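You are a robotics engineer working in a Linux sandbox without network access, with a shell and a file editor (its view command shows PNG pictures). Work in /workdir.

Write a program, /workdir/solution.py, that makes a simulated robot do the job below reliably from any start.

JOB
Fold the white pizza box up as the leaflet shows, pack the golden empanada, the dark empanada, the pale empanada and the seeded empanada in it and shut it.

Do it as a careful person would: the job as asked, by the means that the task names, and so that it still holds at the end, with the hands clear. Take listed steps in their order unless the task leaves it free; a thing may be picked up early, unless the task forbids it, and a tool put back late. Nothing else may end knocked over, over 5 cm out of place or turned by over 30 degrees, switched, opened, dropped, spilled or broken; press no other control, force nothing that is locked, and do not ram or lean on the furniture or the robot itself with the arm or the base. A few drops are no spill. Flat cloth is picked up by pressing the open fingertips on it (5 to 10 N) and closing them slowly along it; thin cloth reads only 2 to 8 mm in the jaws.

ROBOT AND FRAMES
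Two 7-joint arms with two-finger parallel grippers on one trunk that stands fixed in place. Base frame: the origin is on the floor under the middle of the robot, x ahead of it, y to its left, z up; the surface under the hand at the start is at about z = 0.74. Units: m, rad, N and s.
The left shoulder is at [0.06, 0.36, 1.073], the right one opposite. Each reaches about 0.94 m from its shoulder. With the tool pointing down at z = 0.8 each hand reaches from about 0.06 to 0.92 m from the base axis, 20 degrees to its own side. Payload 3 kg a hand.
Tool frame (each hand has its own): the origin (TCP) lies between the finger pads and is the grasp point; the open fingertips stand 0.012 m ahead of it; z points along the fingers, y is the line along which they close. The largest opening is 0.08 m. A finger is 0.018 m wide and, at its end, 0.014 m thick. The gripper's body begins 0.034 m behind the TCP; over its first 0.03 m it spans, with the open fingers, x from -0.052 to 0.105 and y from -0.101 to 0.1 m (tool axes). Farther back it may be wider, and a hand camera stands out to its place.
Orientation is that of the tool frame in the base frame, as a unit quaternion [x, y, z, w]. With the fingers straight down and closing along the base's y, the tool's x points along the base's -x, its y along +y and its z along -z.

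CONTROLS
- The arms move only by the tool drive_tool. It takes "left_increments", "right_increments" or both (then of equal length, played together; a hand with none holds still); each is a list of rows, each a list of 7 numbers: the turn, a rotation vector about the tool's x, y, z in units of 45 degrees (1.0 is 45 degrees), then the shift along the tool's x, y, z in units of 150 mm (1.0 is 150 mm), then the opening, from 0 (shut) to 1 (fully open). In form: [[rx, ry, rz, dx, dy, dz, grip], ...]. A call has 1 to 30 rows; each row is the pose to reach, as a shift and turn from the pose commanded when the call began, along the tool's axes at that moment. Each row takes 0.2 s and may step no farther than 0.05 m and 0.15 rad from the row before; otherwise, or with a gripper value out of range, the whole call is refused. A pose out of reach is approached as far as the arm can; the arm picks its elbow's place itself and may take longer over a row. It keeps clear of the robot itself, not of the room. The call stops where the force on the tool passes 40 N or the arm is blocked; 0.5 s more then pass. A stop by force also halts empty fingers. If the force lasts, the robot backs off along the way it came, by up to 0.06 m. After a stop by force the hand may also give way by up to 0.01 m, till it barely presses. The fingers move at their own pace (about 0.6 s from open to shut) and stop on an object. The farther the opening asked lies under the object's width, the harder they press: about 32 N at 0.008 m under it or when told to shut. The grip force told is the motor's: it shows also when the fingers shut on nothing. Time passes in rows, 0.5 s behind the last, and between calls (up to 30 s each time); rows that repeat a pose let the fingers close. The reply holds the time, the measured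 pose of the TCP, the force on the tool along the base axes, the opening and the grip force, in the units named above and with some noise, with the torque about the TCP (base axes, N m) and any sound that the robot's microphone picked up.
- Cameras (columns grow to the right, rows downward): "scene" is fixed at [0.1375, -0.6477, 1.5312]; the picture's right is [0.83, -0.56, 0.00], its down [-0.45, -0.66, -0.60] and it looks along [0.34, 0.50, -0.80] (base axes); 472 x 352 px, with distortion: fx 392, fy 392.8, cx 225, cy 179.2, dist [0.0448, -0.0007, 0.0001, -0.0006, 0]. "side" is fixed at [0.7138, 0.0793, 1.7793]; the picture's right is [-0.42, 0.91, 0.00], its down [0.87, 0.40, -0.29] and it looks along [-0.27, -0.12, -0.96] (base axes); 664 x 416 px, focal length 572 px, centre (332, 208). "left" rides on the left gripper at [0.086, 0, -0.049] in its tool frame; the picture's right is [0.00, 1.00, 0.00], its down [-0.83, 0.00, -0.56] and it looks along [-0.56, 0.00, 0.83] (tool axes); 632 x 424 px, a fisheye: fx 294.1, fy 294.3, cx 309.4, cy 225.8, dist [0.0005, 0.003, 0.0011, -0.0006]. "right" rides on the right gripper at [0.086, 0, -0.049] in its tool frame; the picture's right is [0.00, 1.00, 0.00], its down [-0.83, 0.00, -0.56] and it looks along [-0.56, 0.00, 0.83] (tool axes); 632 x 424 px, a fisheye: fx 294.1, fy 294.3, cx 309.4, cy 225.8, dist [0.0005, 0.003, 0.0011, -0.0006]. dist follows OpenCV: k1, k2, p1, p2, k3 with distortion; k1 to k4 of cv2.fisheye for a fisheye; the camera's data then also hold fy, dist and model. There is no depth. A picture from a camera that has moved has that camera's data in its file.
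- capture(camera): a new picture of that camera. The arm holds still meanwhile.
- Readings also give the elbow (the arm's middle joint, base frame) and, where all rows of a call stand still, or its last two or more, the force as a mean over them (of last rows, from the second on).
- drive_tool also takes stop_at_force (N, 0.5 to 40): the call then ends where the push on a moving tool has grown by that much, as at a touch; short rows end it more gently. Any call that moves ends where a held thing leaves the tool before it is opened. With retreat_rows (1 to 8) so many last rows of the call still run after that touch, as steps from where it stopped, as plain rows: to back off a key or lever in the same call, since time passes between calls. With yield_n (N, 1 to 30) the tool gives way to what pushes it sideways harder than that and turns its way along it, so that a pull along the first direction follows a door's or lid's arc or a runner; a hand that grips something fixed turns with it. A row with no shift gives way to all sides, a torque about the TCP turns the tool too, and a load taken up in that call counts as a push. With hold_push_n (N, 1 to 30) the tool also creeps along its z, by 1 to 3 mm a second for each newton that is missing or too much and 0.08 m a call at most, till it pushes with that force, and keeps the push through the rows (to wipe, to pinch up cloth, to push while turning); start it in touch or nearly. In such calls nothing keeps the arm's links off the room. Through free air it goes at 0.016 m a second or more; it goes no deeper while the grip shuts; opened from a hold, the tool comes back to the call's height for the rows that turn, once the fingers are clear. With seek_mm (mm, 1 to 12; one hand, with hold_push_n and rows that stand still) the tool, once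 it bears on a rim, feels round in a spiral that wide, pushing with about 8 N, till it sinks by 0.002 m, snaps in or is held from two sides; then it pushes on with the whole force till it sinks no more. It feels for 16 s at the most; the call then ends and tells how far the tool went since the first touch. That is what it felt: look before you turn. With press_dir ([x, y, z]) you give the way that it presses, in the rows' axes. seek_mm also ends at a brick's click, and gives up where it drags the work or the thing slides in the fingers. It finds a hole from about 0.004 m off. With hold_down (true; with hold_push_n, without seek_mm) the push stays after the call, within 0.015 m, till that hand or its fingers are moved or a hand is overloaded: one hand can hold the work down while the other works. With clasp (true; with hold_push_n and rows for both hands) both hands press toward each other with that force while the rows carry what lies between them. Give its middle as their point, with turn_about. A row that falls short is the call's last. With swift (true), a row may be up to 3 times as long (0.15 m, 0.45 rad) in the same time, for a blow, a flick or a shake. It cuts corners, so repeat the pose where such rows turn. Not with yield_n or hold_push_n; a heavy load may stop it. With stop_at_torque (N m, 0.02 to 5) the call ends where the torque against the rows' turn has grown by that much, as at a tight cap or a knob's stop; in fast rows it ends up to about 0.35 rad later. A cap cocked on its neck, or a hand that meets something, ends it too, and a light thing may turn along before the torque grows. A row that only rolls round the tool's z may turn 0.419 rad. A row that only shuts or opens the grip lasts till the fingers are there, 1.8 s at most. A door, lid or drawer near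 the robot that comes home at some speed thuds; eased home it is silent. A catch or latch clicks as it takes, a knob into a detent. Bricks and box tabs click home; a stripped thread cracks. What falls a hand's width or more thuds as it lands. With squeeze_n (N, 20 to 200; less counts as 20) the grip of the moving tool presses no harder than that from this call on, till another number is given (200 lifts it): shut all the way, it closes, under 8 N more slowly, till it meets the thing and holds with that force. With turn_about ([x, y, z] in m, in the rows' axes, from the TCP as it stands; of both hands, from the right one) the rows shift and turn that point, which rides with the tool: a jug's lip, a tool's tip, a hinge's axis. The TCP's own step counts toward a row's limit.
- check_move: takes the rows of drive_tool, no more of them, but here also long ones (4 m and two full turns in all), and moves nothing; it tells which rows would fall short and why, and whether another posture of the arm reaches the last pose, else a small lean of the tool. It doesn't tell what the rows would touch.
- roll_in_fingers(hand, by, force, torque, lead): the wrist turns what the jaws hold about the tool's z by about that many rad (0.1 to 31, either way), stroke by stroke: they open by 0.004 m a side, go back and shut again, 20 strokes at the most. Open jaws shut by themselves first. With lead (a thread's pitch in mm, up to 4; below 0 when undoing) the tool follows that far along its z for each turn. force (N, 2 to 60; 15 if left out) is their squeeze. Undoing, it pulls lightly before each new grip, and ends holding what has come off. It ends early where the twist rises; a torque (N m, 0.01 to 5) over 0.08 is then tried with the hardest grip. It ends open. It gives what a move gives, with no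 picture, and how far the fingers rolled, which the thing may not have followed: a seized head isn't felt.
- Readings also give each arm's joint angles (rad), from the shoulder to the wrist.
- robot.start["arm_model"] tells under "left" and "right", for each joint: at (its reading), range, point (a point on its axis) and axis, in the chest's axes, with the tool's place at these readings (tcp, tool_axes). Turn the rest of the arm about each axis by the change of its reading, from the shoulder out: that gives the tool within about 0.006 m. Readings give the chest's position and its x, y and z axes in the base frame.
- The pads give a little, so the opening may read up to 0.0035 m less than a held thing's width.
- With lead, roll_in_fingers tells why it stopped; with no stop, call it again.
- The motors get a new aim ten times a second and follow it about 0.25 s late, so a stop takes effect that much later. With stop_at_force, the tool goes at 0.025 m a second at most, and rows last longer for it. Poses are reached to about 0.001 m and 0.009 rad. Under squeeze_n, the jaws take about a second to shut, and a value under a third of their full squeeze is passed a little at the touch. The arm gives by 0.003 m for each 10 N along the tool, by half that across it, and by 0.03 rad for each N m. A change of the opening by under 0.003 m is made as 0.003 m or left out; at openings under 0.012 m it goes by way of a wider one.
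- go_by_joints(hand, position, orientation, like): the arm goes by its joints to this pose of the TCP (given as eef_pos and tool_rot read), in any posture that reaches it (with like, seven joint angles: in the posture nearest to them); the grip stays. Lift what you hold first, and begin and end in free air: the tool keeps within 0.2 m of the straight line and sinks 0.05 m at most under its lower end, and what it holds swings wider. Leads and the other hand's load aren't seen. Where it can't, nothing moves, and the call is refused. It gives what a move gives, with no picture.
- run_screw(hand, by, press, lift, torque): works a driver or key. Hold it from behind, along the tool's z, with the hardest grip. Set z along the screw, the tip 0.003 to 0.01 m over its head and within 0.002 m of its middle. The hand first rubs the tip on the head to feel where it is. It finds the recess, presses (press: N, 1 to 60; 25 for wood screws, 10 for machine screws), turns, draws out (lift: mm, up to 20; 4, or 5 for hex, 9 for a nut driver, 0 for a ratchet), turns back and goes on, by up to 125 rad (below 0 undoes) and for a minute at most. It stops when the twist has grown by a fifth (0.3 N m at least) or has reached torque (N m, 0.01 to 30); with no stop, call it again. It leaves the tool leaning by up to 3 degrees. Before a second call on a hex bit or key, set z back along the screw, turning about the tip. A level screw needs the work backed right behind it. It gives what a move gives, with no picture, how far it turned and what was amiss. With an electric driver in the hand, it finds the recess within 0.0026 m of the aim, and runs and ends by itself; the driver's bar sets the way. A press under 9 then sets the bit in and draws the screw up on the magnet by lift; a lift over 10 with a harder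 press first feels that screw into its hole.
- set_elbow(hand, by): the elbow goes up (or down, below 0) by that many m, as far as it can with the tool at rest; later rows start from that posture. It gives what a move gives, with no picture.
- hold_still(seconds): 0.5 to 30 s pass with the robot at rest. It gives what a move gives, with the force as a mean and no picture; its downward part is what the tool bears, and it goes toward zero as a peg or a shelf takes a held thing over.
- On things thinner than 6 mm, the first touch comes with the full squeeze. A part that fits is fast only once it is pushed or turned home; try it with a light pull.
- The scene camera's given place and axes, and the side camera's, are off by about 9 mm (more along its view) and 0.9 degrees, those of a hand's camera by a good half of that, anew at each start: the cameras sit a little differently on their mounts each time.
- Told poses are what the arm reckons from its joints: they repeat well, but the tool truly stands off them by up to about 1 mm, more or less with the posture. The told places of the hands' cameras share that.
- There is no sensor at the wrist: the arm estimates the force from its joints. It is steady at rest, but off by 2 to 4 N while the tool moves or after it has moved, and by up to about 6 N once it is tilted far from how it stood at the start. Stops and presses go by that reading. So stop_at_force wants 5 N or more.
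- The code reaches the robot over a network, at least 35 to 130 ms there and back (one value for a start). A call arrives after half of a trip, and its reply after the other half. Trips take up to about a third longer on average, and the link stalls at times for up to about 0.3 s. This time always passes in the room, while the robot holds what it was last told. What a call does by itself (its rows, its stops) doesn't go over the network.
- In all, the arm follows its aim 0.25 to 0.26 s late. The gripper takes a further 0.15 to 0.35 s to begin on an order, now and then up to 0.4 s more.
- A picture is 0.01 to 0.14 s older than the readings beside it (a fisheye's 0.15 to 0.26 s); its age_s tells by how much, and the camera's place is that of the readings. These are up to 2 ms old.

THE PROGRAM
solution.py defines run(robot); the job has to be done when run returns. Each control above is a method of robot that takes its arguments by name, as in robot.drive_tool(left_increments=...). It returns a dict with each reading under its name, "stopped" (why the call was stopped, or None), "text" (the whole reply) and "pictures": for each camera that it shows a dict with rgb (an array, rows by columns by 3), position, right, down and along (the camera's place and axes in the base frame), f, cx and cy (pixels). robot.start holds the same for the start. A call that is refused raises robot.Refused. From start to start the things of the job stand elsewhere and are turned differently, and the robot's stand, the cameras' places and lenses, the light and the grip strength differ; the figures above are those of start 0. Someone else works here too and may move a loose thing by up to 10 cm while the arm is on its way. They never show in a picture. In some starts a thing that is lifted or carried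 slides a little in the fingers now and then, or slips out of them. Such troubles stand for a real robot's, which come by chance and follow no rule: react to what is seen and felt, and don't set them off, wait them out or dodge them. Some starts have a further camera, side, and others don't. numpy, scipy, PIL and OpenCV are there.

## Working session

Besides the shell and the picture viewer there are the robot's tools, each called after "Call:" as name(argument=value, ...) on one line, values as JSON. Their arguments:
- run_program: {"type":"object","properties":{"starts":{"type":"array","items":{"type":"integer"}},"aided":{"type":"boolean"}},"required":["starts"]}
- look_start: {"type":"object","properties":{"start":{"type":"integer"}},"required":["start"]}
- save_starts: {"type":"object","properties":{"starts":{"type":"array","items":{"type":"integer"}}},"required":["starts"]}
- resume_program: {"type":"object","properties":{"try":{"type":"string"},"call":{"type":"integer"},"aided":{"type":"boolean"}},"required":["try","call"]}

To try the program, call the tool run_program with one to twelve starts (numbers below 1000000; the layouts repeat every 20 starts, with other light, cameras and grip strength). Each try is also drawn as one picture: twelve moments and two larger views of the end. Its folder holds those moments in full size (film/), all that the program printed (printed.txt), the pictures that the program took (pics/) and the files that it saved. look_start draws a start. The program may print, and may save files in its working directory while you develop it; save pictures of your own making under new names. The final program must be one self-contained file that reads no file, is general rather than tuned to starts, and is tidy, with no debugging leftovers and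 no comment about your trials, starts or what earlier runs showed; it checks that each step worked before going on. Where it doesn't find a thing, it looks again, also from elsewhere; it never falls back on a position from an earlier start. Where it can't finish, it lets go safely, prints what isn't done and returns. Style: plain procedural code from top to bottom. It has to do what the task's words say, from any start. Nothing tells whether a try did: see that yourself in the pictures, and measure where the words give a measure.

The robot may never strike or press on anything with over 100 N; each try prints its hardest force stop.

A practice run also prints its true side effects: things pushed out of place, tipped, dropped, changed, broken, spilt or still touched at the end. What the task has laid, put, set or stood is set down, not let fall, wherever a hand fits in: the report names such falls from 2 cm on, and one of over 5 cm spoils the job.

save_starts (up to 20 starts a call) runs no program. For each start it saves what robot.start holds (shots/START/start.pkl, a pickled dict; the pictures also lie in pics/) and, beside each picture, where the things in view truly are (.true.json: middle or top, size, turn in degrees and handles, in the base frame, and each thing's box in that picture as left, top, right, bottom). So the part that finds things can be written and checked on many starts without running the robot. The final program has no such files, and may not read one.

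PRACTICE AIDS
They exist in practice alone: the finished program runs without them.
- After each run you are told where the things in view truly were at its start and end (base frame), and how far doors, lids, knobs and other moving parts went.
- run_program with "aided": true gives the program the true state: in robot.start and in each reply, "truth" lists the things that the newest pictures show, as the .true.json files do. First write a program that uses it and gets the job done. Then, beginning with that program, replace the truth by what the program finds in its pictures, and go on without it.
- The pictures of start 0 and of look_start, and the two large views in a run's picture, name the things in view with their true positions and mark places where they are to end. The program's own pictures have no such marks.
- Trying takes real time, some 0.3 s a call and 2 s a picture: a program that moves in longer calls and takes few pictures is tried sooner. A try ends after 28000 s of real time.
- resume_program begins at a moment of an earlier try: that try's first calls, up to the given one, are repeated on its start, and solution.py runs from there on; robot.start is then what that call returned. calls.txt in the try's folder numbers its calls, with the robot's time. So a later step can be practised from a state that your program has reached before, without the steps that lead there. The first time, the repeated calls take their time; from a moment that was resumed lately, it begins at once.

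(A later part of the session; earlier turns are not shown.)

```bash
cd /workdir && ls && cat build.sh && wc -l src/*.py
```

```text
__pycache__
build.sh
ce.py
cf.py
cl.py
dv.py
exp.py
feas.py
jumps.py
kin.py
lay.pkl
lib0.py
lib1.py
mock.py
pics
runs
s1.txt
s2.txt
s3.py
shots
solution.py
src
src071
src072
srch.py
start0
t1.py
t2.py
t3.py
t4.py
t5.py
t6.py
t7.py
t8.py
v
vt.py
#!/bin/bash
# usage: build.sh final | dev [extra files...]   (RESUME=path/state_N.pkl)
cd /workdir/src; cat [a-c]_*.py d_see.py [e-z]_*.py > ../solution.py
if [ "$1" != final ]; then shift; echo "RESUME = '$RESUME'" >> ../solution.py; cat dev_hook.py "$@" >> ../solution.py; fi
cd ..; python3 -m py_compile solution.py; python3 -m pyflakes solution.py 2>/dev/null | grep -v redefinition; wc -l solution.py
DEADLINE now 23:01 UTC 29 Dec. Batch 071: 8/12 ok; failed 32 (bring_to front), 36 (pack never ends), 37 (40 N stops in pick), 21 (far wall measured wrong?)
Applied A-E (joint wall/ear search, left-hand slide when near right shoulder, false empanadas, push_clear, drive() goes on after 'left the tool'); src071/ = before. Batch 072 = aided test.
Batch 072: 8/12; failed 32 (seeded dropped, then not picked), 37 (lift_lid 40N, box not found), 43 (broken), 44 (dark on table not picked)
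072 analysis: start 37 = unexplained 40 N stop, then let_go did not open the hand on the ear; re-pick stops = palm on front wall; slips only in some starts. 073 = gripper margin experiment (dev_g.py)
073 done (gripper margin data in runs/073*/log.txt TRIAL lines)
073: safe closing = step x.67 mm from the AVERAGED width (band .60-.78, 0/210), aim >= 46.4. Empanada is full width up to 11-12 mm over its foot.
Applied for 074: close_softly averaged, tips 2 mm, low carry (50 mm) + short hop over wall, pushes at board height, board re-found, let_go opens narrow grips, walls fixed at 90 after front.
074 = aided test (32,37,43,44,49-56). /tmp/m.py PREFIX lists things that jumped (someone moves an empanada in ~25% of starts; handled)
   40 src/a_head.py
  182 src/b_move.py
   79 src/c_model.py
  240 src/d_see.py
   26 src/dev_g.py
   97 src/dev_hook.py
   16 src/dev_survey.py
   14 src/dev_truth.py
    1 src/dev_x.py
   85 src/e_plan.py
  135 src/f_look.py
  281 src/g_fold.py
   93 src/h_lid.py
  214 src/i_pack.py
   69 src/z_run.py
 1572 total
```

```bash
cd /workdir && ls runs | tail -15 && cat runs/074_start53/log.txt | head -150
```

```text
073_start48
073_start5
073_start59
074_start32
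074_start37
074_start43
074_start44
074_start49
074_start50
074_start51
074_start52
074_start53
074_start54
074_start55
074_start56
survey [  0.435  -0.14  166.846] leaflet [ 0.704 -0.274  8.   ] board [0.47 0.24 3.  ] edge 0.274
   true [  0.435  -0.142 166.72 ]
  42 look [  0.436  -0.14  166.792] exp 0 0 0 sh0.98  err 0.3 2.6 -0.1 
[42] slide [  0.465  -0.2   152.   ]
   !52 stopped in row 5 (left hand): the force on the tool passed its limit at 40 N (the readings are from after the stop) ['attempt', '<lambda>', 'g', 'slide']
the box does not slide
  62 look [  0.439  -0.147 165.622] exp -38 45 -14 sh0.99  err 0.6 2.7 -0.0  PICS 2
[62] slide [  0.465  -0.2   152.   ]
  79 look [  0.464  -0.195 154.132] exp -3 4 -2 sh0.98  err 0.4 2.9 0.2 
[79] fold_up near wall 155.752
  105 look [  0.466  -0.195 154.381] exp 2 1 -0 sh0.95 nW88 nF-19 nB-17 err 0.2 3.1 -0.0 
[105] slide [  0.465  -0.2   152.   ]
  119 look [  0.465  -0.2   152.066] exp -0 0 -0 sh0.95 nW88 nF-19 nB-17 err 0.6 3.2 0.1 
[119] fold_up far wall 155.752
  148 look [  0.466  -0.201 152.14 ] exp 1 -1 -0 sh0.96 nW89 fW88 nF-19 fF-21 nB-17 fB-20 err 0.4 3.6 0.2 
[148] slide [  0.49  -0.25 184.  ]
  162 look [  0.49   -0.25  184.193] exp -0 0 -0 sh0.97 nW88 fW89 nF-18 fF-21 nB-17 fB-20 err 0.3 2.0 -0.0 
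[162] fold_ear near front ear 146.903
   !174 stopped in row 5 (left hand): the held thing left the tool ['action', 'g', 'fold_ear']
   !179 left hand OOR: row 1 ['work', 'work', 'attempt', 'let_go', 'park']
  189 look [  0.49   -0.249 184.059] exp 0 0 0 sh0.95 nW88 fW89 nF85 fF-21 nB-18 fB-20 err 0.4 2.1 0.1 
[189] fold_ear near back ear 150.442
  213 look [  0.49   -0.25  184.254] exp 1 -1 -0 sh0.96 nW85 fW89 nF86 fF-22 nB88 fB-20 err 0.2 2.4 -0.1 
[213] fold_ear far front ear 146.903
   !224 stopped in row 4 (left hand): the held thing left the tool ['action', 'g', 'fold_ear']
  238 look [  0.489  -0.249 185.093] exp -2 1 -1 sh0.93 nW85 fW86 nF86 fF87 nB88 fB-20 err -0.0 2.2 -0.0 
[238] fold_ear far back ear 150.442
  261 look [  0.489  -0.25  184.822] exp -0 -1 0 sh0.93 nW85 fW85 nF86 fF87 nB88 fB87 err 0.3 2.4 -0.1 
[261] fold_front
   !306 heard: click, click ['attempt', 'g', 'fold_front']
  326 look [  0.489  -0.249 184.687] exp 1 1 0 sh0.88 nW91 fW90 F91 T94 I85 nF90 fF90 nB87 fB87 err 0.3 2.1 -0.2 T=80 I=99
[326] slide [  0.54  -0.07 154.  ]
  340 look [  0.541  -0.07  153.8  ] exp 1 0 0 sh0.97 nW90 fW90 F90 T81 I98 nF90 fF90 nB88 fB88 err 0.6 2.6 0.0 
[340] fold_up near wing 157.522
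  368 look [  0.542  -0.07  154.052] exp 1 0 -0 sh0.91 nW90 fW90 F90 T81 I98 nG91 nF90 fF90 nB87 fB87 err 1.3 2.9 0.1 
[368] fold_up far wing 157.522
  398 look [  0.543  -0.072 154.055] exp 2 -1 -0 sh0.90 nW90 fW90 F90 T81 I98 nG91 fG93 nF90 fF90 nB87 fB87 err 1.1 2.6 0.1 
[398] slide [  0.5   -0.08 184.  ]
  412 look [  0.501  -0.082 184.135] exp 0 -2 -0 sh0.92 nW90 fW90 F90 T81 I98 nG91 fG93 nF90 fF90 nB89 fB88 err 0.2 1.5 -0.1 
[412] fold_up flap 125.664
  442 look [  0.502  -0.084 184.119] exp 1 -2 0 sh0.86 nW90 fW90 F90 T81 I98 Fl74 nG91 fG93 nF90 fF90 nB87 fB87 err 0.4 1.7 0.1 
[442] lift_lid
  466 look [  0.502  -0.084 184.065] exp 1 -0 0 sh0.89 nW90 fW90 F90 T81 I98 Bk23 Lid-4 Fl77 nG92 fG91 nF90 fF90 nB88 fB88 err 0.1 1.5 0.1 
[466] raise_back
  492 look [  0.503  -0.084 184.112] exp 1 0 -0 sh0.89 nW90 fW90 F90 T81 I98 Bk37 Lid-3 Fl76 nG91 fG91 nF90 fF90 nB88 fB87 err 0.4 1.6 0.0 Lid=-0
  497 look [  0.503  -0.083 184.235] exp 0 1 -0 sh0.88 nW90 fW90 F90 T81 I98 Bk36 Lid-2 Fl77 nG91 fG91 nF90 fF90 nB88 fB88 err 0.5 2.2 -0.1 
      emp 
      emp pale0.79 dark0.78 seed0.74 gold0.70
[500] pick [  0.426   0.176 100.   ]
[515] put [-0.045  0.037  0.   ] 0.0
  525 look [  0.503  -0.083 184.235] exp -0 -0 0 sh0.90 nW90 fW90 F90 T81 I98 Bk36 Lid-3 Fl77 nG91 fG91 nF90 fF90 nB88 fB86 err 0.3 2.1 -0.1 
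      emp gold0.72[-46  39   4]
      emp pale0.80 dark0.78 seed0.75
[528] pick [ 0.508  0.185 96.   ]
[543] put [  0.045   0.037 180.   ] 0.0
  553 look [  0.503  -0.083 184.241] exp 0 -0 -0 sh0.86 nW90 fW90 F90 T81 I98 Bk35 Lid-1 Fl77 nG91 fG90 nF90 fF90 nB87 fB86 err 0.4 2.1 -0.2 
      emp dark0.82[  43   37 -184] gold0.72[-46  39   4]
      emp pale0.80 seed0.75
[556] pick [ 0.424  0.302 96.   ] [[ 0.504  0.302 96.   ]]
[571] put [-0.045 -0.031  0.   ] 0.0
  581 look [  0.503  -0.082 184.361] exp 0 1 -0 sh0.89 nW90 fW90 F90 T81 I98 Bk35 Lid-1 Fl77 nG91 fG90 nF90 fF90 nB87 fB86 err 0.7 2.2 -0.3 
      emp dark0.82[  43   37 -184] pale0.77[-45 -30   4] seed0.72[-47  40   8]
      emp seed0.75
[584] pick [ 0.504  0.302 96.   ] []
[599] put [  0.045  -0.031 180.   ] 0.0
  609 look [  0.502  -0.08  184.258] exp -1 2 0 sh0.88 nW90 fW90 F90 T81 I98 Bk36 Lid-3 Fl77 nG91 fG91 nF90 fF90 nB86 fB86 err 0.4 2.2 -0.4 Lid=-0
      emp dark0.83[  43   37 -184] pale0.77[-47 -29   8] seed0.72[  46  -33 -168] gold0.71[-47  40   8]
      emp 
[614] shut_lid
  647 look [  0.503  -0.082 184.301] exp 0 -2 -0 sh0.92 nW90 fW90 F90 T81 I98 Bk88 Lid94 Fl77 nG83 fG91 nF90 fF90 nB86 fB86 err 0.7 1.3 0.0 Fl=85 nG=90 nB=90 fB=90
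```

```bash
cd /workdir && cp -r src src074 && ./build.sh final && sed -n 1,545p solution.py
```

```text
1418 solution.py
"""Fold the pizza box as the leaflet shows, pack the four empanadas and shut the lid.

Lengths are in m and angles in degrees. The box frame lies on the table under the middle of the
box's floor: Y runs toward the lid, X toward the side wall that is to face the robot.
"""
import re
from contextlib import suppress
from types import SimpleNamespace

import cv2
import numpy as np
from scipy.optimize import least_squares
from scipy.spatial.transform import Rotation

TABLE = 0.74
CARD = 0.003
WALL_TOP = 0.055
SPRING_BACK = 0.565
X, Y, Z = np.eye(3)
HANDS = ('left', 'right')
SHOULDER = {'left': np.array([0.06, 0.36]), 'right': np.array([0.06, -0.36])}
PARK = {'left': np.array([0.40, 0.36, 1.04]), 'right': np.array([0.44, -0.55, 1.04])}
RESTING_JOINTS = [0, -0.5, 0, 2.6, 0, 1, 0]
CAMERA = np.array([0.086, 0, -0.049])
TIP = 0.012
FINGER = 0.014
HALF_FINGER = 0.009
OPEN = 0.08
STIFFNESS = 2700
STAND_EDGE = 0.163
LEAFLET_WIDTH = 0.42
LEAFLET_SLOPE = 1.37
BOARD_TOP = 0.014
BOARD = np.array([(x * 0.08, y * 0.13, BOARD_TOP) for x, y in ((1, 1), (-1, 1), (-1, -1), (1, -1))])

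S = SimpleNamespace()


class Trouble(Exception):
    """A step did not go as planned."""


# ---------------------------------------------------------------- frames and motion

def turn(axis, degrees):
    return cv2.Rodrigues(np.asarray(axis, float) * np.radians(degrees))[0]


def wrap(degrees):
    return (degrees + 180) % 360 - 180


def heading(vector):
    return np.degrees(np.arctan2(vector[1], vector[0]))


def posture(yaw=0, pitch=0, roll=0):
    """Fingers down, the camera toward yaw; pitch leans the hand toward its camera, roll toward its y."""
    return turn(Z, yaw) @ np.diag([1.0, -1, -1]) @ turn(Y, -pitch) @ turn(X, roll)


def box_axes():
    return turn(Z, S.box[2])


def to_base(point):
    return np.array([S.box[0], S.box[1], TABLE]) + np.asarray(point, float) @ box_axes().T


def to_box(point):
    return (np.asarray(point, float) - [S.box[0], S.box[1], TABLE]) @ box_axes()


def on_box(point, rotation, contact=(0, 0, TIP), opening=None):
    """The tool pose that brings a point of the tool to a point of the box."""
    rotation = box_axes() @ rotation
    return to_base(point) - rotation @ contact, rotation, opening


def tool(hand):
    return np.array(S.reply[hand + '_eef_pos']), Rotation.from_quat(S.reply[hand + '_tool_rot']).as_matrix()


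def tool_point(hand, contact):
    position, rotation = tool(hand)
    return to_box(position + rotation @ contact)


def force(hand):
    return np.array(S.reply[hand + '_ft_force']) @ box_axes()


def wait(seconds):
    S.reply = S.robot.hold_still(seconds=seconds)
    S.clicks += S.reply['text'].count('click')


def fill_in(paths, step):
    """Rows for each hand that run through its poses (position, rotation, opening) in step with the other."""
    rows = {hand: [S.aim[hand]] for hand in paths}
    for poses in zip(*paths.values()):
        legs = {}
        for hand, pose in zip(paths, poses):
            start = rows[hand][-1]
            end = [old if new is None else new for old, new in zip(start, pose)]
            legs[hand] = start, end, Rotation.from_matrix(start[1].T @ end[1]).as_rotvec()
        count = max(max(np.linalg.norm(end[0] - start[0]) / step, np.linalg.norm(spin) / 0.14)
                    for start, end, spin in legs.values())
        count = max(1, int(np.ceil(count - 1e-6)))
        for hand, (start, end, spin) in legs.items():
            rows[hand] += [(start[0] + (end[0] - start[0]) * share,
                            start[1] @ Rotation.from_rotvec(spin * share).as_matrix(), end[2])
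                           for share in np.arange(1, count + 1) / count]
    return {hand: poses[1:] for hand, poses in rows.items()}


def increment(origin, pose):
    spin = Rotation.from_matrix(origin[1].T @ pose[1]).as_rotvec() / np.radians(45)
    shift = (pose[0] - origin[0]) @ origin[1] / 0.15
    return [float(value) for value in (*spin, *shift, np.clip(pose[2] / OPEN, 0, 1))]


def drive(paths, step=0.04, **options):
    """Move the hands through their poses; None in a pose keeps that part. Returns why it stopped, if it did.

    A call also ends where card that lay loose between the pads comes off them; then the move goes on."""
    for _ in range(40):
        rows = fill_in(paths, step)
        S.reply = S.robot.drive_tool(**options, **{
            hand + '_increments': [increment(S.aim[hand], pose) for pose in poses[:30]] for hand, poses in rows.items()})
        S.clicks += S.reply['text'].count('click')
        stopped = S.reply['stopped']
        for hand, poses in rows.items():
            last, short = poses[:30][-1], stopped or hand + ' hand out of reach' in S.reply['text']
            S.aim[hand] = (*tool(hand), last[2]) if short else last
        loose = re.search(r'row (\d+).*left the tool', stopped or '')
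        paths = {hand: poses[int(loose[1]) - 1 if loose else 30:] for hand, poses in rows.items()}
        if stopped and not loose or not any(paths.values()):
            break
    return stopped


def move(hand, *poses, step=0.04, **options):
    stopped = drive({hand: poses}, step, **options)
    if stopped:
        raise Trouble(f'a move of the {hand} hand has {stopped}')


def shifted(hand, offset):
    """The hand's aim, shifted along the box's axes."""
    return S.aim[hand][0] + box_axes() @ offset, None, None


def grip(hand, opening):
    drive({hand: [(None, None, opening)]})


def reach(hand, *poses, step=0.04, **options):
    """A move through free air that has to arrive."""
    goal = fill_in({hand: poses}, 1)[hand][-1]
    for _ in range(3):
        move(hand, *poses, step=step, **options)
        position, rotation = tool(hand)
        if (np.linalg.norm(position - goal[0]) < 0.0025
                and Rotation.from_matrix(rotation.T @ goal[1]).magnitude() < 0.025):
            return
        wait(0.5)
        S.aim[hand], poses = (*tool(hand), goal[2]), (goal,)
    raise Trouble(f'the {hand} hand does not reach its place')


def wrist_angle(hand, position, rotation):
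    """The camera's heading, counted on the side of the wrist's dead zone that the wrist can turn through."""
    side = 1 if hand == 'left' else -1
    radial = heading(position[:2] - SHOULDER[hand])
    return radial + side * ((side * (heading(rotation[:, 0]) - radial) + 42) % 360 - 42)


def rise(hand, height):
    """Straight up, till the fingertips are that high over the table."""
    for _ in range(3):
        position, rotation = tool(hand)
        if np.linalg.norm(S.aim[hand][0] - position) > 0.02:
            S.aim[hand] = position, rotation, S.aim[hand][2]
        top = np.array([*S.aim[hand][0][:2], TABLE + height + TIP])
        if position[2] > top[2] - 0.003 or not drive({hand: [(top, None, None)]}):
            return
    raise Trouble(f'the {hand} hand does not come free')


def fly(hand, pose, height=0.13):
    """Up, across and down to a pose; the wrist turns the way that its range allows."""
    rise(hand, height)
    start, end = S.aim[hand], np.array([*pose[0][:2], max(pose[0][2], TABLE + height + TIP)])
    first, last = wrist_angle(hand, *start[:2]), wrist_angle(hand, end, pose[1])
    lean = Rotation.from_matrix(start[1].T @ turn(Z, first - last) @ pose[1]).as_rotvec()
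    path = [(start[0] + (end - start[0]) * share,
             turn(Z, (last - first) * share) @ start[1] @ Rotation.from_rotvec(lean * share).as_matrix(), pose[2])
            for share in (0.25, 0.5, 0.75, 1, 1)]
    reach(hand, *path, pose)


def park(hand, height=0.13):
    """To the hand's parking place. An elbow that has swung out is raised first, and the joints are unwound there."""
    rise(hand, height)
    way, elbow = tool(hand)[0][:2] - SHOULDER[hand], S.reply[hand + '_elbow'][:2] - SHOULDER[hand]
    if abs(np.linalg.det([way, elbow])) > 0.13 * np.linalg.norm(way):
        S.reply = S.robot.set_elbow(hand=hand, by=0.3)
        S.aim[hand] = (*tool(hand), S.aim[hand][2])
    with suppress(Trouble):
        fly(hand, (PARK[hand], posture(180), None), height)
    with suppress(S.robot.Refused):
        S.reply = S.robot.go_by_joints(hand=hand, position=PARK[hand].tolist(), orientation=[0, 1, 0, 0], like=RESTING_JOINTS)
        S.aim[hand] = (*(tool(hand) if S.reply['stopped'] else (PARK[hand], posture(180))), S.aim[hand][2])
    if np.linalg.norm(tool(hand)[0] - PARK[hand]) > 0.05:
        raise Trouble(f'the {hand} hand does not get out of the way')


def viewpoint(place, height, yaw=180, pitch=-22):
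    """The tool pose that holds the hand's camera that high over a place on the table."""
    rotation = posture(yaw, pitch)
    return np.array([place[0], place[1], TABLE + height]) - rotation @ CAMERA, rotation, OPEN


# ---------------------------------------------------------------- the box's shape

def both_halves(half):
    return half + [(-x, y) for x, y in half[::-1]]


def cut_out():
    """Each panel of the flat blank: what it hangs on, its crease (a point, the way across it), its outline."""
    panels = {
        'floor': (None, (0, 0), (0, 0), both_halves([(0.1015, -0.0916), (0.1015, 0.0916)])),
        'front': ('floor', (0, -0.0916), (0, -1), both_halves([(0.1025, -0.1426), (0.1025, -0.0916)])),
        'top': ('front', (0, -0.1426), (0, -1), both_halves([(0.099, -0.1494), (0.099, -0.1426)])),
        'inner': ('top', (0, -0.1494), (0, -1), both_halves([
            (0.039, -0.1977), (0.039, -0.2003), (0.072, -0.2003), (0.072, -0.1977), (0.0955, -0.1977), (0.0985, -0.1494)])),
        'back': ('floor', (0, 0.0916), (0, 1), both_halves([(0.101, 0.0916), (0.101, 0.1425)])),
        'lid': ('back', (0, 0.1425), (0, 1), both_halves([(0.097, 0.1425), (0.097, 0.3155)])),
        'flap': ('lid', (0, 0.3155), (0, 1), both_halves([(0.0918, 0.3155), (0.0803, 0.359)]))}
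    wall = [(0.1015, -0.088), (0.1523, -0.088), (0.1523, 0.088), (0.1015, 0.088)]
    ear = [(0.1045, 0.088), (0.1503, 0.088), (0.1503, 0.1285), (0.1405, 0.1475), (0.1045, 0.1475)]
    wing = [(0.097, 0.1497), (0.113, 0.156), (0.1255, 0.170), (0.1397, 0.1965), (0.1397, 0.2925), (0.097, 0.3085)]
    for side, s in SIDES.items():
        panels[side + ' wall'] = 'floor', (s * 0.1015, 0), (s, 0), [(s * x, y) for x, y in wall]
        panels[side + ' wing'] = 'lid', (s * 0.097, 0), (s, 0), [(s * x, y) for x, y in wing]
        for end, e in ENDS.items():
            panels[f'{side} {end} ear'] = side + ' wall', (0, e * 0.088), (0, e), [(s * x, e * y) for x, y in ear]
    return {name: SimpleNamespace(parent=parent, crease=np.array([*crease, CARD / 2]), out=np.array([*out, 0.0]),
                                  outline=np.array([(*corner, CARD / 2) for corner in outline]))
            for name, (parent, crease, out, outline) in panels.items()}


SIDES = {'near': 1, 'far': -1}
ENDS = {'front': -1, 'back': 1}
PANELS = cut_out()
NUMBER = {name: number for number, name in enumerate(PANELS)}


def folded(angles):
    """The turns and the shifts that take the panels from the flat blank to where these crease angles put them."""
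    places = {None: (np.eye(3), np.zeros(3))}
    for name, panel in PANELS.items():
        rotation, shift = places[panel.parent]
        bend = turn((panel.out[1], -panel.out[0], 0), angles[name])
        places[name] = rotation @ bend, shift + rotation @ (panel.crease - bend @ panel.crease)
    return [np.array(column[1:]) for column in zip(*places.values())]


def on_panels(places, numbers, points):
    """Where points of the flat blank, each on the panel of that number, lie in the folded box."""
    return np.einsum('nij,nj->ni', places[0][numbers], points) + places[1][numbers]


def sides_of(outline):
    """Start, end and outward direction of each side of an outline, but for the tiny ones."""
    for start, end in zip(outline, np.roll(outline, -1, axis=0)):
        if np.linalg.norm(end - start) > 0.005:
            out = np.cross(end - start, Z) / np.linalg.norm(end - start)
            yield start, end, out * np.sign(out @ (start - outline.mean(0)))


def edge_pieces():
    """The flat blank's slots, cut edges and creases in short pieces. A crease's piece names two panels."""
    pieces = [(0, 0, np.array([s * x, -0.0841 - e * 0.0026, CARD / 2]), X * 0.007, Y * e)
              for s in (-1, 1) for x in (0.047, 0.065) for e in (-1, 1)]
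    for name, panel in PANELS.items():
        hinged = [other for other in PANELS.values() if other.parent == name or other is panel and panel.parent]
        for start, end, out in sides_of(panel.outline):
            along = [other for other in hinged if np.abs((np.array([start, end]) - other.crease) @ other.out).max() < 1e-4]
            if not along or along[0] is panel:
                count = max(1, round(np.linalg.norm(end - start) / 0.018))
                pieces += [(NUMBER[name], NUMBER[panel.parent if along else name], start + (end - start) * (k + 0.5) / count,
                            (end - start) * 0.4 / count, out) for k in range(count)]
    return SimpleNamespace(**dict(zip(('panels', 'beyond', 'middles', 'halves', 'outs'), map(np.array, zip(*pieces)))))


EDGES = edge_pieces()
BOUNDS = np.array([np.resize([(*out, -out @ start) for start, _, out in sides_of(panel.outline)], (10, 4))
                   for panel in PANELS.values()])


# ---------------------------------------------------------------- pictures

def take_in(hand, picture):
    gray = np.log(cv2.GaussianBlur(picture['rgb'].astype(np.float32).mean(2), (0, 0), 0.7) + 12)
    brown = np.log(cv2.GaussianBlur(picture['rgb'].astype(np.float32), (0, 0), 0.7) + 12) @ np.float32([1, 0, -1])
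    return SimpleNamespace(hand=hand, rgb=picture['rgb'], gray=gray, brown=brown, position=np.array(picture['position']),
                           axes=np.array([picture[key] for key in ('right', 'down', 'along')]).T,
                           focus=np.array([picture['f'], picture['fy']]), dist=picture['dist'],
                           centre=np.array([picture['cx'], picture['cy']]))


def snap(hand):
    wait(0.5)
    return take_in(hand, S.robot.capture(camera=hand)['pictures'][hand])


def camera(view):
    """The camera's place and axes, with the measured error of its mount."""
    mount = S.mount[view.hand]
    return view.position + view.axes @ mount[:3], view.axes @ Rotation.from_rotvec(mount[3:]).as_matrix()


def project(view, points):
    position, axes = camera(view)
    rays = (points - position) @ axes
    radius = np.hypot(rays[..., 0], rays[..., 1]) + 1e-12
    angle = np.arctan2(radius, rays[..., 2])
    bent = angle * np.polyval([*view.dist[::-1], 1], angle ** 2)
    return view.centre + view.focus * rays[..., :2] * (bent / radius)[..., None]


def in_picture(view, pixels):
    """Inside the lens's circle and clear of the hand's own fingers."""
    u, v = np.moveaxis((pixels - view.centre) / view.focus, -1, 0)
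    fingers = v > np.where(np.abs(u) < 0.33, 0.55, 0.25)
    return (np.hypot(u, v) < 1.02) & ~fingers & (pixels.min(-1) > 4)


def sample(image, pixels):
    pixels = pixels.astype(np.float32)
    flat = cv2.remap(image, pixels.reshape(len(pixels), -1, 2), None, cv2.INTER_LINEAR, borderMode=cv2.BORDER_REPLICATE)
    return flat.reshape(pixels.shape[:-1] + image.shape[2:])


def from_above(view, image, corner, size, cell, height):
    """The picture laid out on a level plane: rows run along the base's x, columns along its y."""
    rows, columns = np.mgrid[:size[0], :size[1]]
    pixels = project(view, np.dstack([corner[0] + rows * cell, corner[1] + columns * cell, rows * 0 + TABLE + height]))
    return sample(image, pixels), in_picture(view, pixels)


def hidden(points, eye, places):
    """Which points of the box's frame a panel hides from the eye."""
    rotations, shifts = places[0], places[1][:, None]
    near, far = (points - shifts) @ rotations - Z * CARD / 2, (eye - shifts) @ rotations - Z * CARD / 2
    share = near[..., 2] / (near[..., 2] - far[..., 2] + 1e-12)
    crossing = near + (far - near) * share[..., None]
    inside = (crossing @ BOUNDS[..., :3].transpose(0, 2, 1) + BOUNDS[:, None, :, 3]).max(2) < 0.001
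    return (inside & (share < 1) & (share * np.linalg.norm(eye - points, axis=1) > 0.001)).any(0)


def edges_seen(view, angles, without=()):
    """The pieces of edge that the camera sees: cut edges, brown where it looks at the cut, and creases that turn away."""
    places, eye = folded(angles), to_box(camera(view)[0])
    rotations = places[0][EDGES.panels]
    rays = np.einsum('nji,nj->ni', rotations, eye - places[1][EDGES.panels]) - EDGES.middles
    ranges = np.linalg.norm(rays, axis=1)
    facing = np.sign(np.einsum('ni,ni->n', places[0][:, :, 2], eye - places[1]) - CARD / 2)
    rims = np.cross(rays, EDGES.halves)
    rims *= (np.sign((rims * EDGES.outs).sum(1)) / np.linalg.norm(rims, axis=1))[:, None]
    cut = EDGES.panels == EDGES.beyond
    brown = cut & ((rays * EDGES.outs).sum(1) > 0.4 * ranges)
    flat = EDGES.middles + np.where(cut[:, None], Z * (facing[EDGES.panels] * ~brown)[:, None], rims) * CARD / 2
    points = on_panels(places, EDGES.panels, flat)
    keep = cut | (facing[EDGES.panels] != facing[EDGES.beyond]) & (points[:, 2] > 0.02)
    halves, outs = (np.einsum('nij,nj->ni', rotations, ways) for ways in (EDGES.halves, EDGES.outs))
    keep &= (outs[:, 2] > -0.7) & ~np.isin(EDGES.panels, [NUMBER[name] for name in without])
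    keep[keep] = ~hidden(points[keep], eye, places) & in_picture(view, project(view, to_base(points[keep])))
    return SimpleNamespace(panels=EDGES.panels[keep], flat=flat[keep], points=points[keep], halves=halves[keep],
                           outs=outs[keep], brown=brown[keep], units=np.maximum(0.3 / ranges[keep], 1))


def steps_across(view, seen, span):
    """How clearly each piece of edge shows, as a brown, fluted line or as a fall in brightness, at each offset from its place.

    Offsets count in pixels, but in millimetres or so for what is near."""
    pixels, ends, beyond = project(view, to_base(seen.points + [0 * seen.halves, seen.halves, seen.outs * 0.001]))
    along = ends - pixels
    across = along[:, ::-1] * [1, -1] / (np.linalg.norm(along, axis=1)[:, None] + 1e-9)
    across *= (np.where(((beyond - pixels) * across).sum(1) < 0, -1, 1) * seen.units)[:, None]
    offsets = np.arange(-span - 3, span + 3.1, 0.5)
    grid = (pixels[:, None, None] + along[:, None, None] * np.linspace(-1, 1, 9)[:, None, None]
            + across[:, None, None] * offsets[:, None])
    shades = sample(view.gray, grid)
    gray, cut = shades.mean(1), 0.6 * sample(view.brown, grid).mean(1) + 0.5 * np.abs(np.diff(shades, 2, 1)).mean(1)
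    lines = cut[:, 6:-6] - np.maximum(cut[:, :-12], cut[:, 12:])
    return pixels, across, offsets[6:-6], np.where(seen.brown[:, None], lines, gray[:, 4:-8] - gray[:, 8:-4])


def find_steps(view, seen, span):
    """Where each piece of edge shows in the picture, the measure of a miss across it, and how much that can be trusted."""
    pixels, across, offsets, falls = steps_across(view, seen, span)
    peaks = (falls[:, 1:-1] >= falls[:, :-2]) & (falls[:, 1:-1] > falls[:, 2:])
    merit = np.where(peaks, np.minimum(falls[:, 1:-1], 0.15), 0) / (1 + (offsets[1:-1] / span) ** 2)
    best = merit.argmax(1) + 1
    before, peak, after = (falls[np.arange(len(best)), best + k] for k in (-1, 0, 1))
    offset = offsets[best] + 0.25 * np.clip((before - after) / (before - 2 * peak + after - 1e-9), -2, 2)
    return (pixels + across * offset[:, None], across / seen.units[:, None] ** 2,
            np.clip((peak - 0.015) / 0.04, 0, 1) * (merit.max(1) > 0))


def support(view, angles, span):
    """For each piece of edge that would be seen with these crease angles, how clearly the picture has it (0 to 1)."""
    seen = edges_seen(view, angles)
    return np.clip((steps_across(view, seen, span)[3].max(1) - 0.02) / 0.05, 0, 1) if len(seen.points) else np.zeros(1)


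def fit_box(views, spans, creases=(), mounts=(), without=()):
    """Fit the box's place, the creases named and the mounts of the cameras named. Returns the share of edges that fit."""
    def apply(values):
        S.box = values[:3].copy()
        S.angles.update(zip(creases, values[3:]))
        S.mount.update(zip(mounts, values[3 + len(creases):].reshape(-1, 6).copy()))

    def misses(values):
        apply(values)
        places = folded(S.angles)
        return np.concatenate([
            ((project(view, to_base(on_panels(places, seen.panels, seen.flat))) - pixels) * across).sum(1) * trust
            for view, seen, (pixels, across, trust) in found] + [(values - first) / leeway])

    first = values = np.concatenate([S.box, [S.angles[name] for name in creases], *(S.mount[hand] for hand in mounts)])
    leeway = np.concatenate([(0.1, 0.1, 50), [12] * len(creases), np.repeat([0.01, 0.02] * len(mounts), 3)])
    for span in spans:
        found = [(view, seen, find_steps(view, seen, span))
                 for view in views for seen in [edges_seen(view, S.angles, without)] if len(seen.points)]
        if not found:
            return 0
        fit = least_squares(misses, values, loss='cauchy', f_scale=span / 6, x_scale='jac', ftol=1e-4)
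        apply(values := fit.x)
    trust = np.concatenate([steps[2] for _, _, steps in found])
    return np.mean((trust > 0.3) & (np.abs(fit.fun[:len(trust)]) < 1.2 * trust))


def search(view, points, outs, low, high, yaws, cell=0.004):
    """The place (x, y, yaw) between low and high where a shape's edges fit the picture best, bright side in."""
    margin = int(np.linalg.norm(points[:, :2], axis=1).max() / cell) + 2
    count = ((np.asarray(high) - low) / cell).astype(int) + 1
    levels, level_of = np.unique(np.round((points[:, 2] - CARD) / 0.012), return_inverse=True)
    maps = []
    for level in levels:
        gray, seen = from_above(view, view.gray, np.asarray(low) - margin * cell, 2 * (count + 2 * margin),
                                cell / 2, CARD + level * 0.012)
        slope = np.dstack(np.gradient(cv2.GaussianBlur(gray, (0, 0), 1)))
        slope *= (seen / (np.linalg.norm(slope, axis=2) + 0.012))[..., None]
        falls = np.array([cv2.blur(cv2.dilate(np.maximum(-slope @ turn(Z, way)[:2, 0], 0) ** 3, np.ones((5, 5))), (3, 3))
                          for way in range(0, 360, 15)])[:, ::2, ::2]
        maps.append(falls - falls.mean(0))
    best = -np.inf, None
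    for yaw in yaws:
        cells = np.round(points @ turn(Z, yaw)[:2].T / cell).astype(int) + margin
        ways = np.round((heading(outs.T) + yaw) / 15).astype(int) % 24
        score = sum(maps[level][way, row:row + count[0], column:column + count[1]]
                    for level, way, (row, column) in zip(level_of, ways, cells)) / len(points)
        if score.max() > best[0]:
            best = score.max(), np.array([*(low + cell * np.array(np.unravel_index(score.argmax(), score.shape))), yaw])
    return best


def along_sides(sides):
    """Points and outward directions along straight edges, each given as start, end and outward direction."""
    return (np.concatenate([np.linspace(start, end, 14)[1:-1] for start, end, _ in sides]),
            np.repeat([out for _, _, out in sides], 12, axis=0))


def find_leaflet(view):
    """The middle and the heading of the leaflet's foot; its own x runs up the slope."""
    foot, slope = Y * LEAFLET_WIDTH / 2, np.array([0.12, 0, 0.12 * LEAFLET_SLOPE])
    shape = along_sides([(-foot, foot, -X), (-foot, foot, -X), (foot, foot + slope, Y), (-foot, slope - foot, -Y)])
    return search(view, *shape, (0.5, -0.55), (0.98, 0.15), range(-40, 41, 2))


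def find_board(view):
    points, outs = along_sides(list(sides_of(BOARD)))
    return search(view, points, -outs, (0.25, -0.1), (0.85, 0.55), range(0, 180, 3))


def find_table_edge(view):
    """How far ahead the table begins: from there on the picture is grey."""
    colour, seen = from_above(view, view.rgb.astype(np.float32), (0.12, -0.7), (190, 450), 0.002, 0)
    ratio = colour / np.median(colour[160:][seen[160:]], axis=0)
    grey = (ratio.min(2) > 0.55) & (ratio.min(2) > 0.85 * ratio.max(2))
    bare = np.nonzero((grey & seen).sum(1) < 0.5 * seen.sum(1))[0]
    return 0.12 + 0.002 * (bare[-1] + 1) if len(bare) else 0.12


def beyond_rim(points):
    """How far points, given in an empanada's own frame, lie outside its outline."""
    x, y = points[..., 0], points[..., 1]
    return np.maximum((np.hypot(x / 0.0435, (y + 0.022) / 0.047) - 1) * 0.045, -0.022 - y)


def half_moon(yaw, cell):
    """An empanada's outline as a filter: its inside counts for, a band around it against."""
    beyond = beyond_rim(np.dstack(np.mgrid[-40:41, -40:41] * cell) @ turn(Z, yaw)[:2, :2])
    inside = np.clip(0.5 - beyond / cell, 0, 1)
    band = np.clip(0.5 - (beyond - 0.005) / cell, 0, 1) - inside
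    return (inside / inside.sum() - band / band.sum()).astype(np.float32)


def find_empanadas(view, middle, extent, height=0.02):
    """The empanadas within that extent of a place: where each lies (x, y, yaw), its tint and how speckled it is."""
    cell = 0.0015
    count = int(2 * (extent + 0.06) / cell)
    corner = np.asarray(middle[:2]) - count * cell / 2
    colour, seen = from_above(view, view.rgb.astype(np.float32), corner, (count, count), cell, height)
    pixels = view.rgb[40:260, 120:-120].reshape(-1, 3).astype(float)
    neutral = pixels[pixels.min(1) > np.maximum(0.76 * pixels.max(1), 0.3 * np.percentile(pixels, 90))]
    white = np.median(neutral / neutral.mean(1)[:, None], axis=0) * np.percentile(neutral.mean(1), 35)
    red, _, blue = np.moveaxis(colour / white, -1, 0)
    pastry = np.clip((red - blue - 0.5 * np.maximum(1.15 - red, 0) - 0.06) / 0.08, 0, 1)
    seen[corner[0] + cell * np.arange(count) < S.table_edge] = False
    pastry = np.where(seen, pastry, 0.5).astype(np.float32)
    yaws = np.arange(0, 360, 4)
    scores = np.array([cv2.filter2D(pastry, -1, half_moon(yaw, cell), borderType=cv2.BORDER_CONSTANT) for yaw in yaws])
    found = []
    while (score := scores.max()) > 0.5 and len(found) < 8:
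        turned, row, column = np.unravel_index(scores.argmax(), scores.shape)
        scores[:, np.hypot(*(np.mgrid[:count, :count] - np.array([row, column])[:, None, None])) < 0.04 / cell] = 0
        place = np.array([*(corner + cell * np.array([row, column])), yaws[turned]])
        if np.abs(place[:2] - middle[:2]).max() > extent:
            continue
        spot = np.dstack([*np.mgrid[-0.02:0.02:0.001, -0.014:0.01:0.001], np.full((40, 24), TABLE + height + 0.012)])
        spot = project(view, spot @ turn(Z, place[2]).T + [*place[:2], 0])
        crust, shade = np.median(sample(view.rgb, spot) / white, axis=(0, 1)), sample(view.gray, spot)
        found.append(SimpleNamespace(place=place, tint=crust[1] / crust[0], score=score,
                                     specks=np.percentile(cv2.medianBlur(shade, 5) - shade, 98)))
    return found


# ---------------------------------------------------------------- where to work
```

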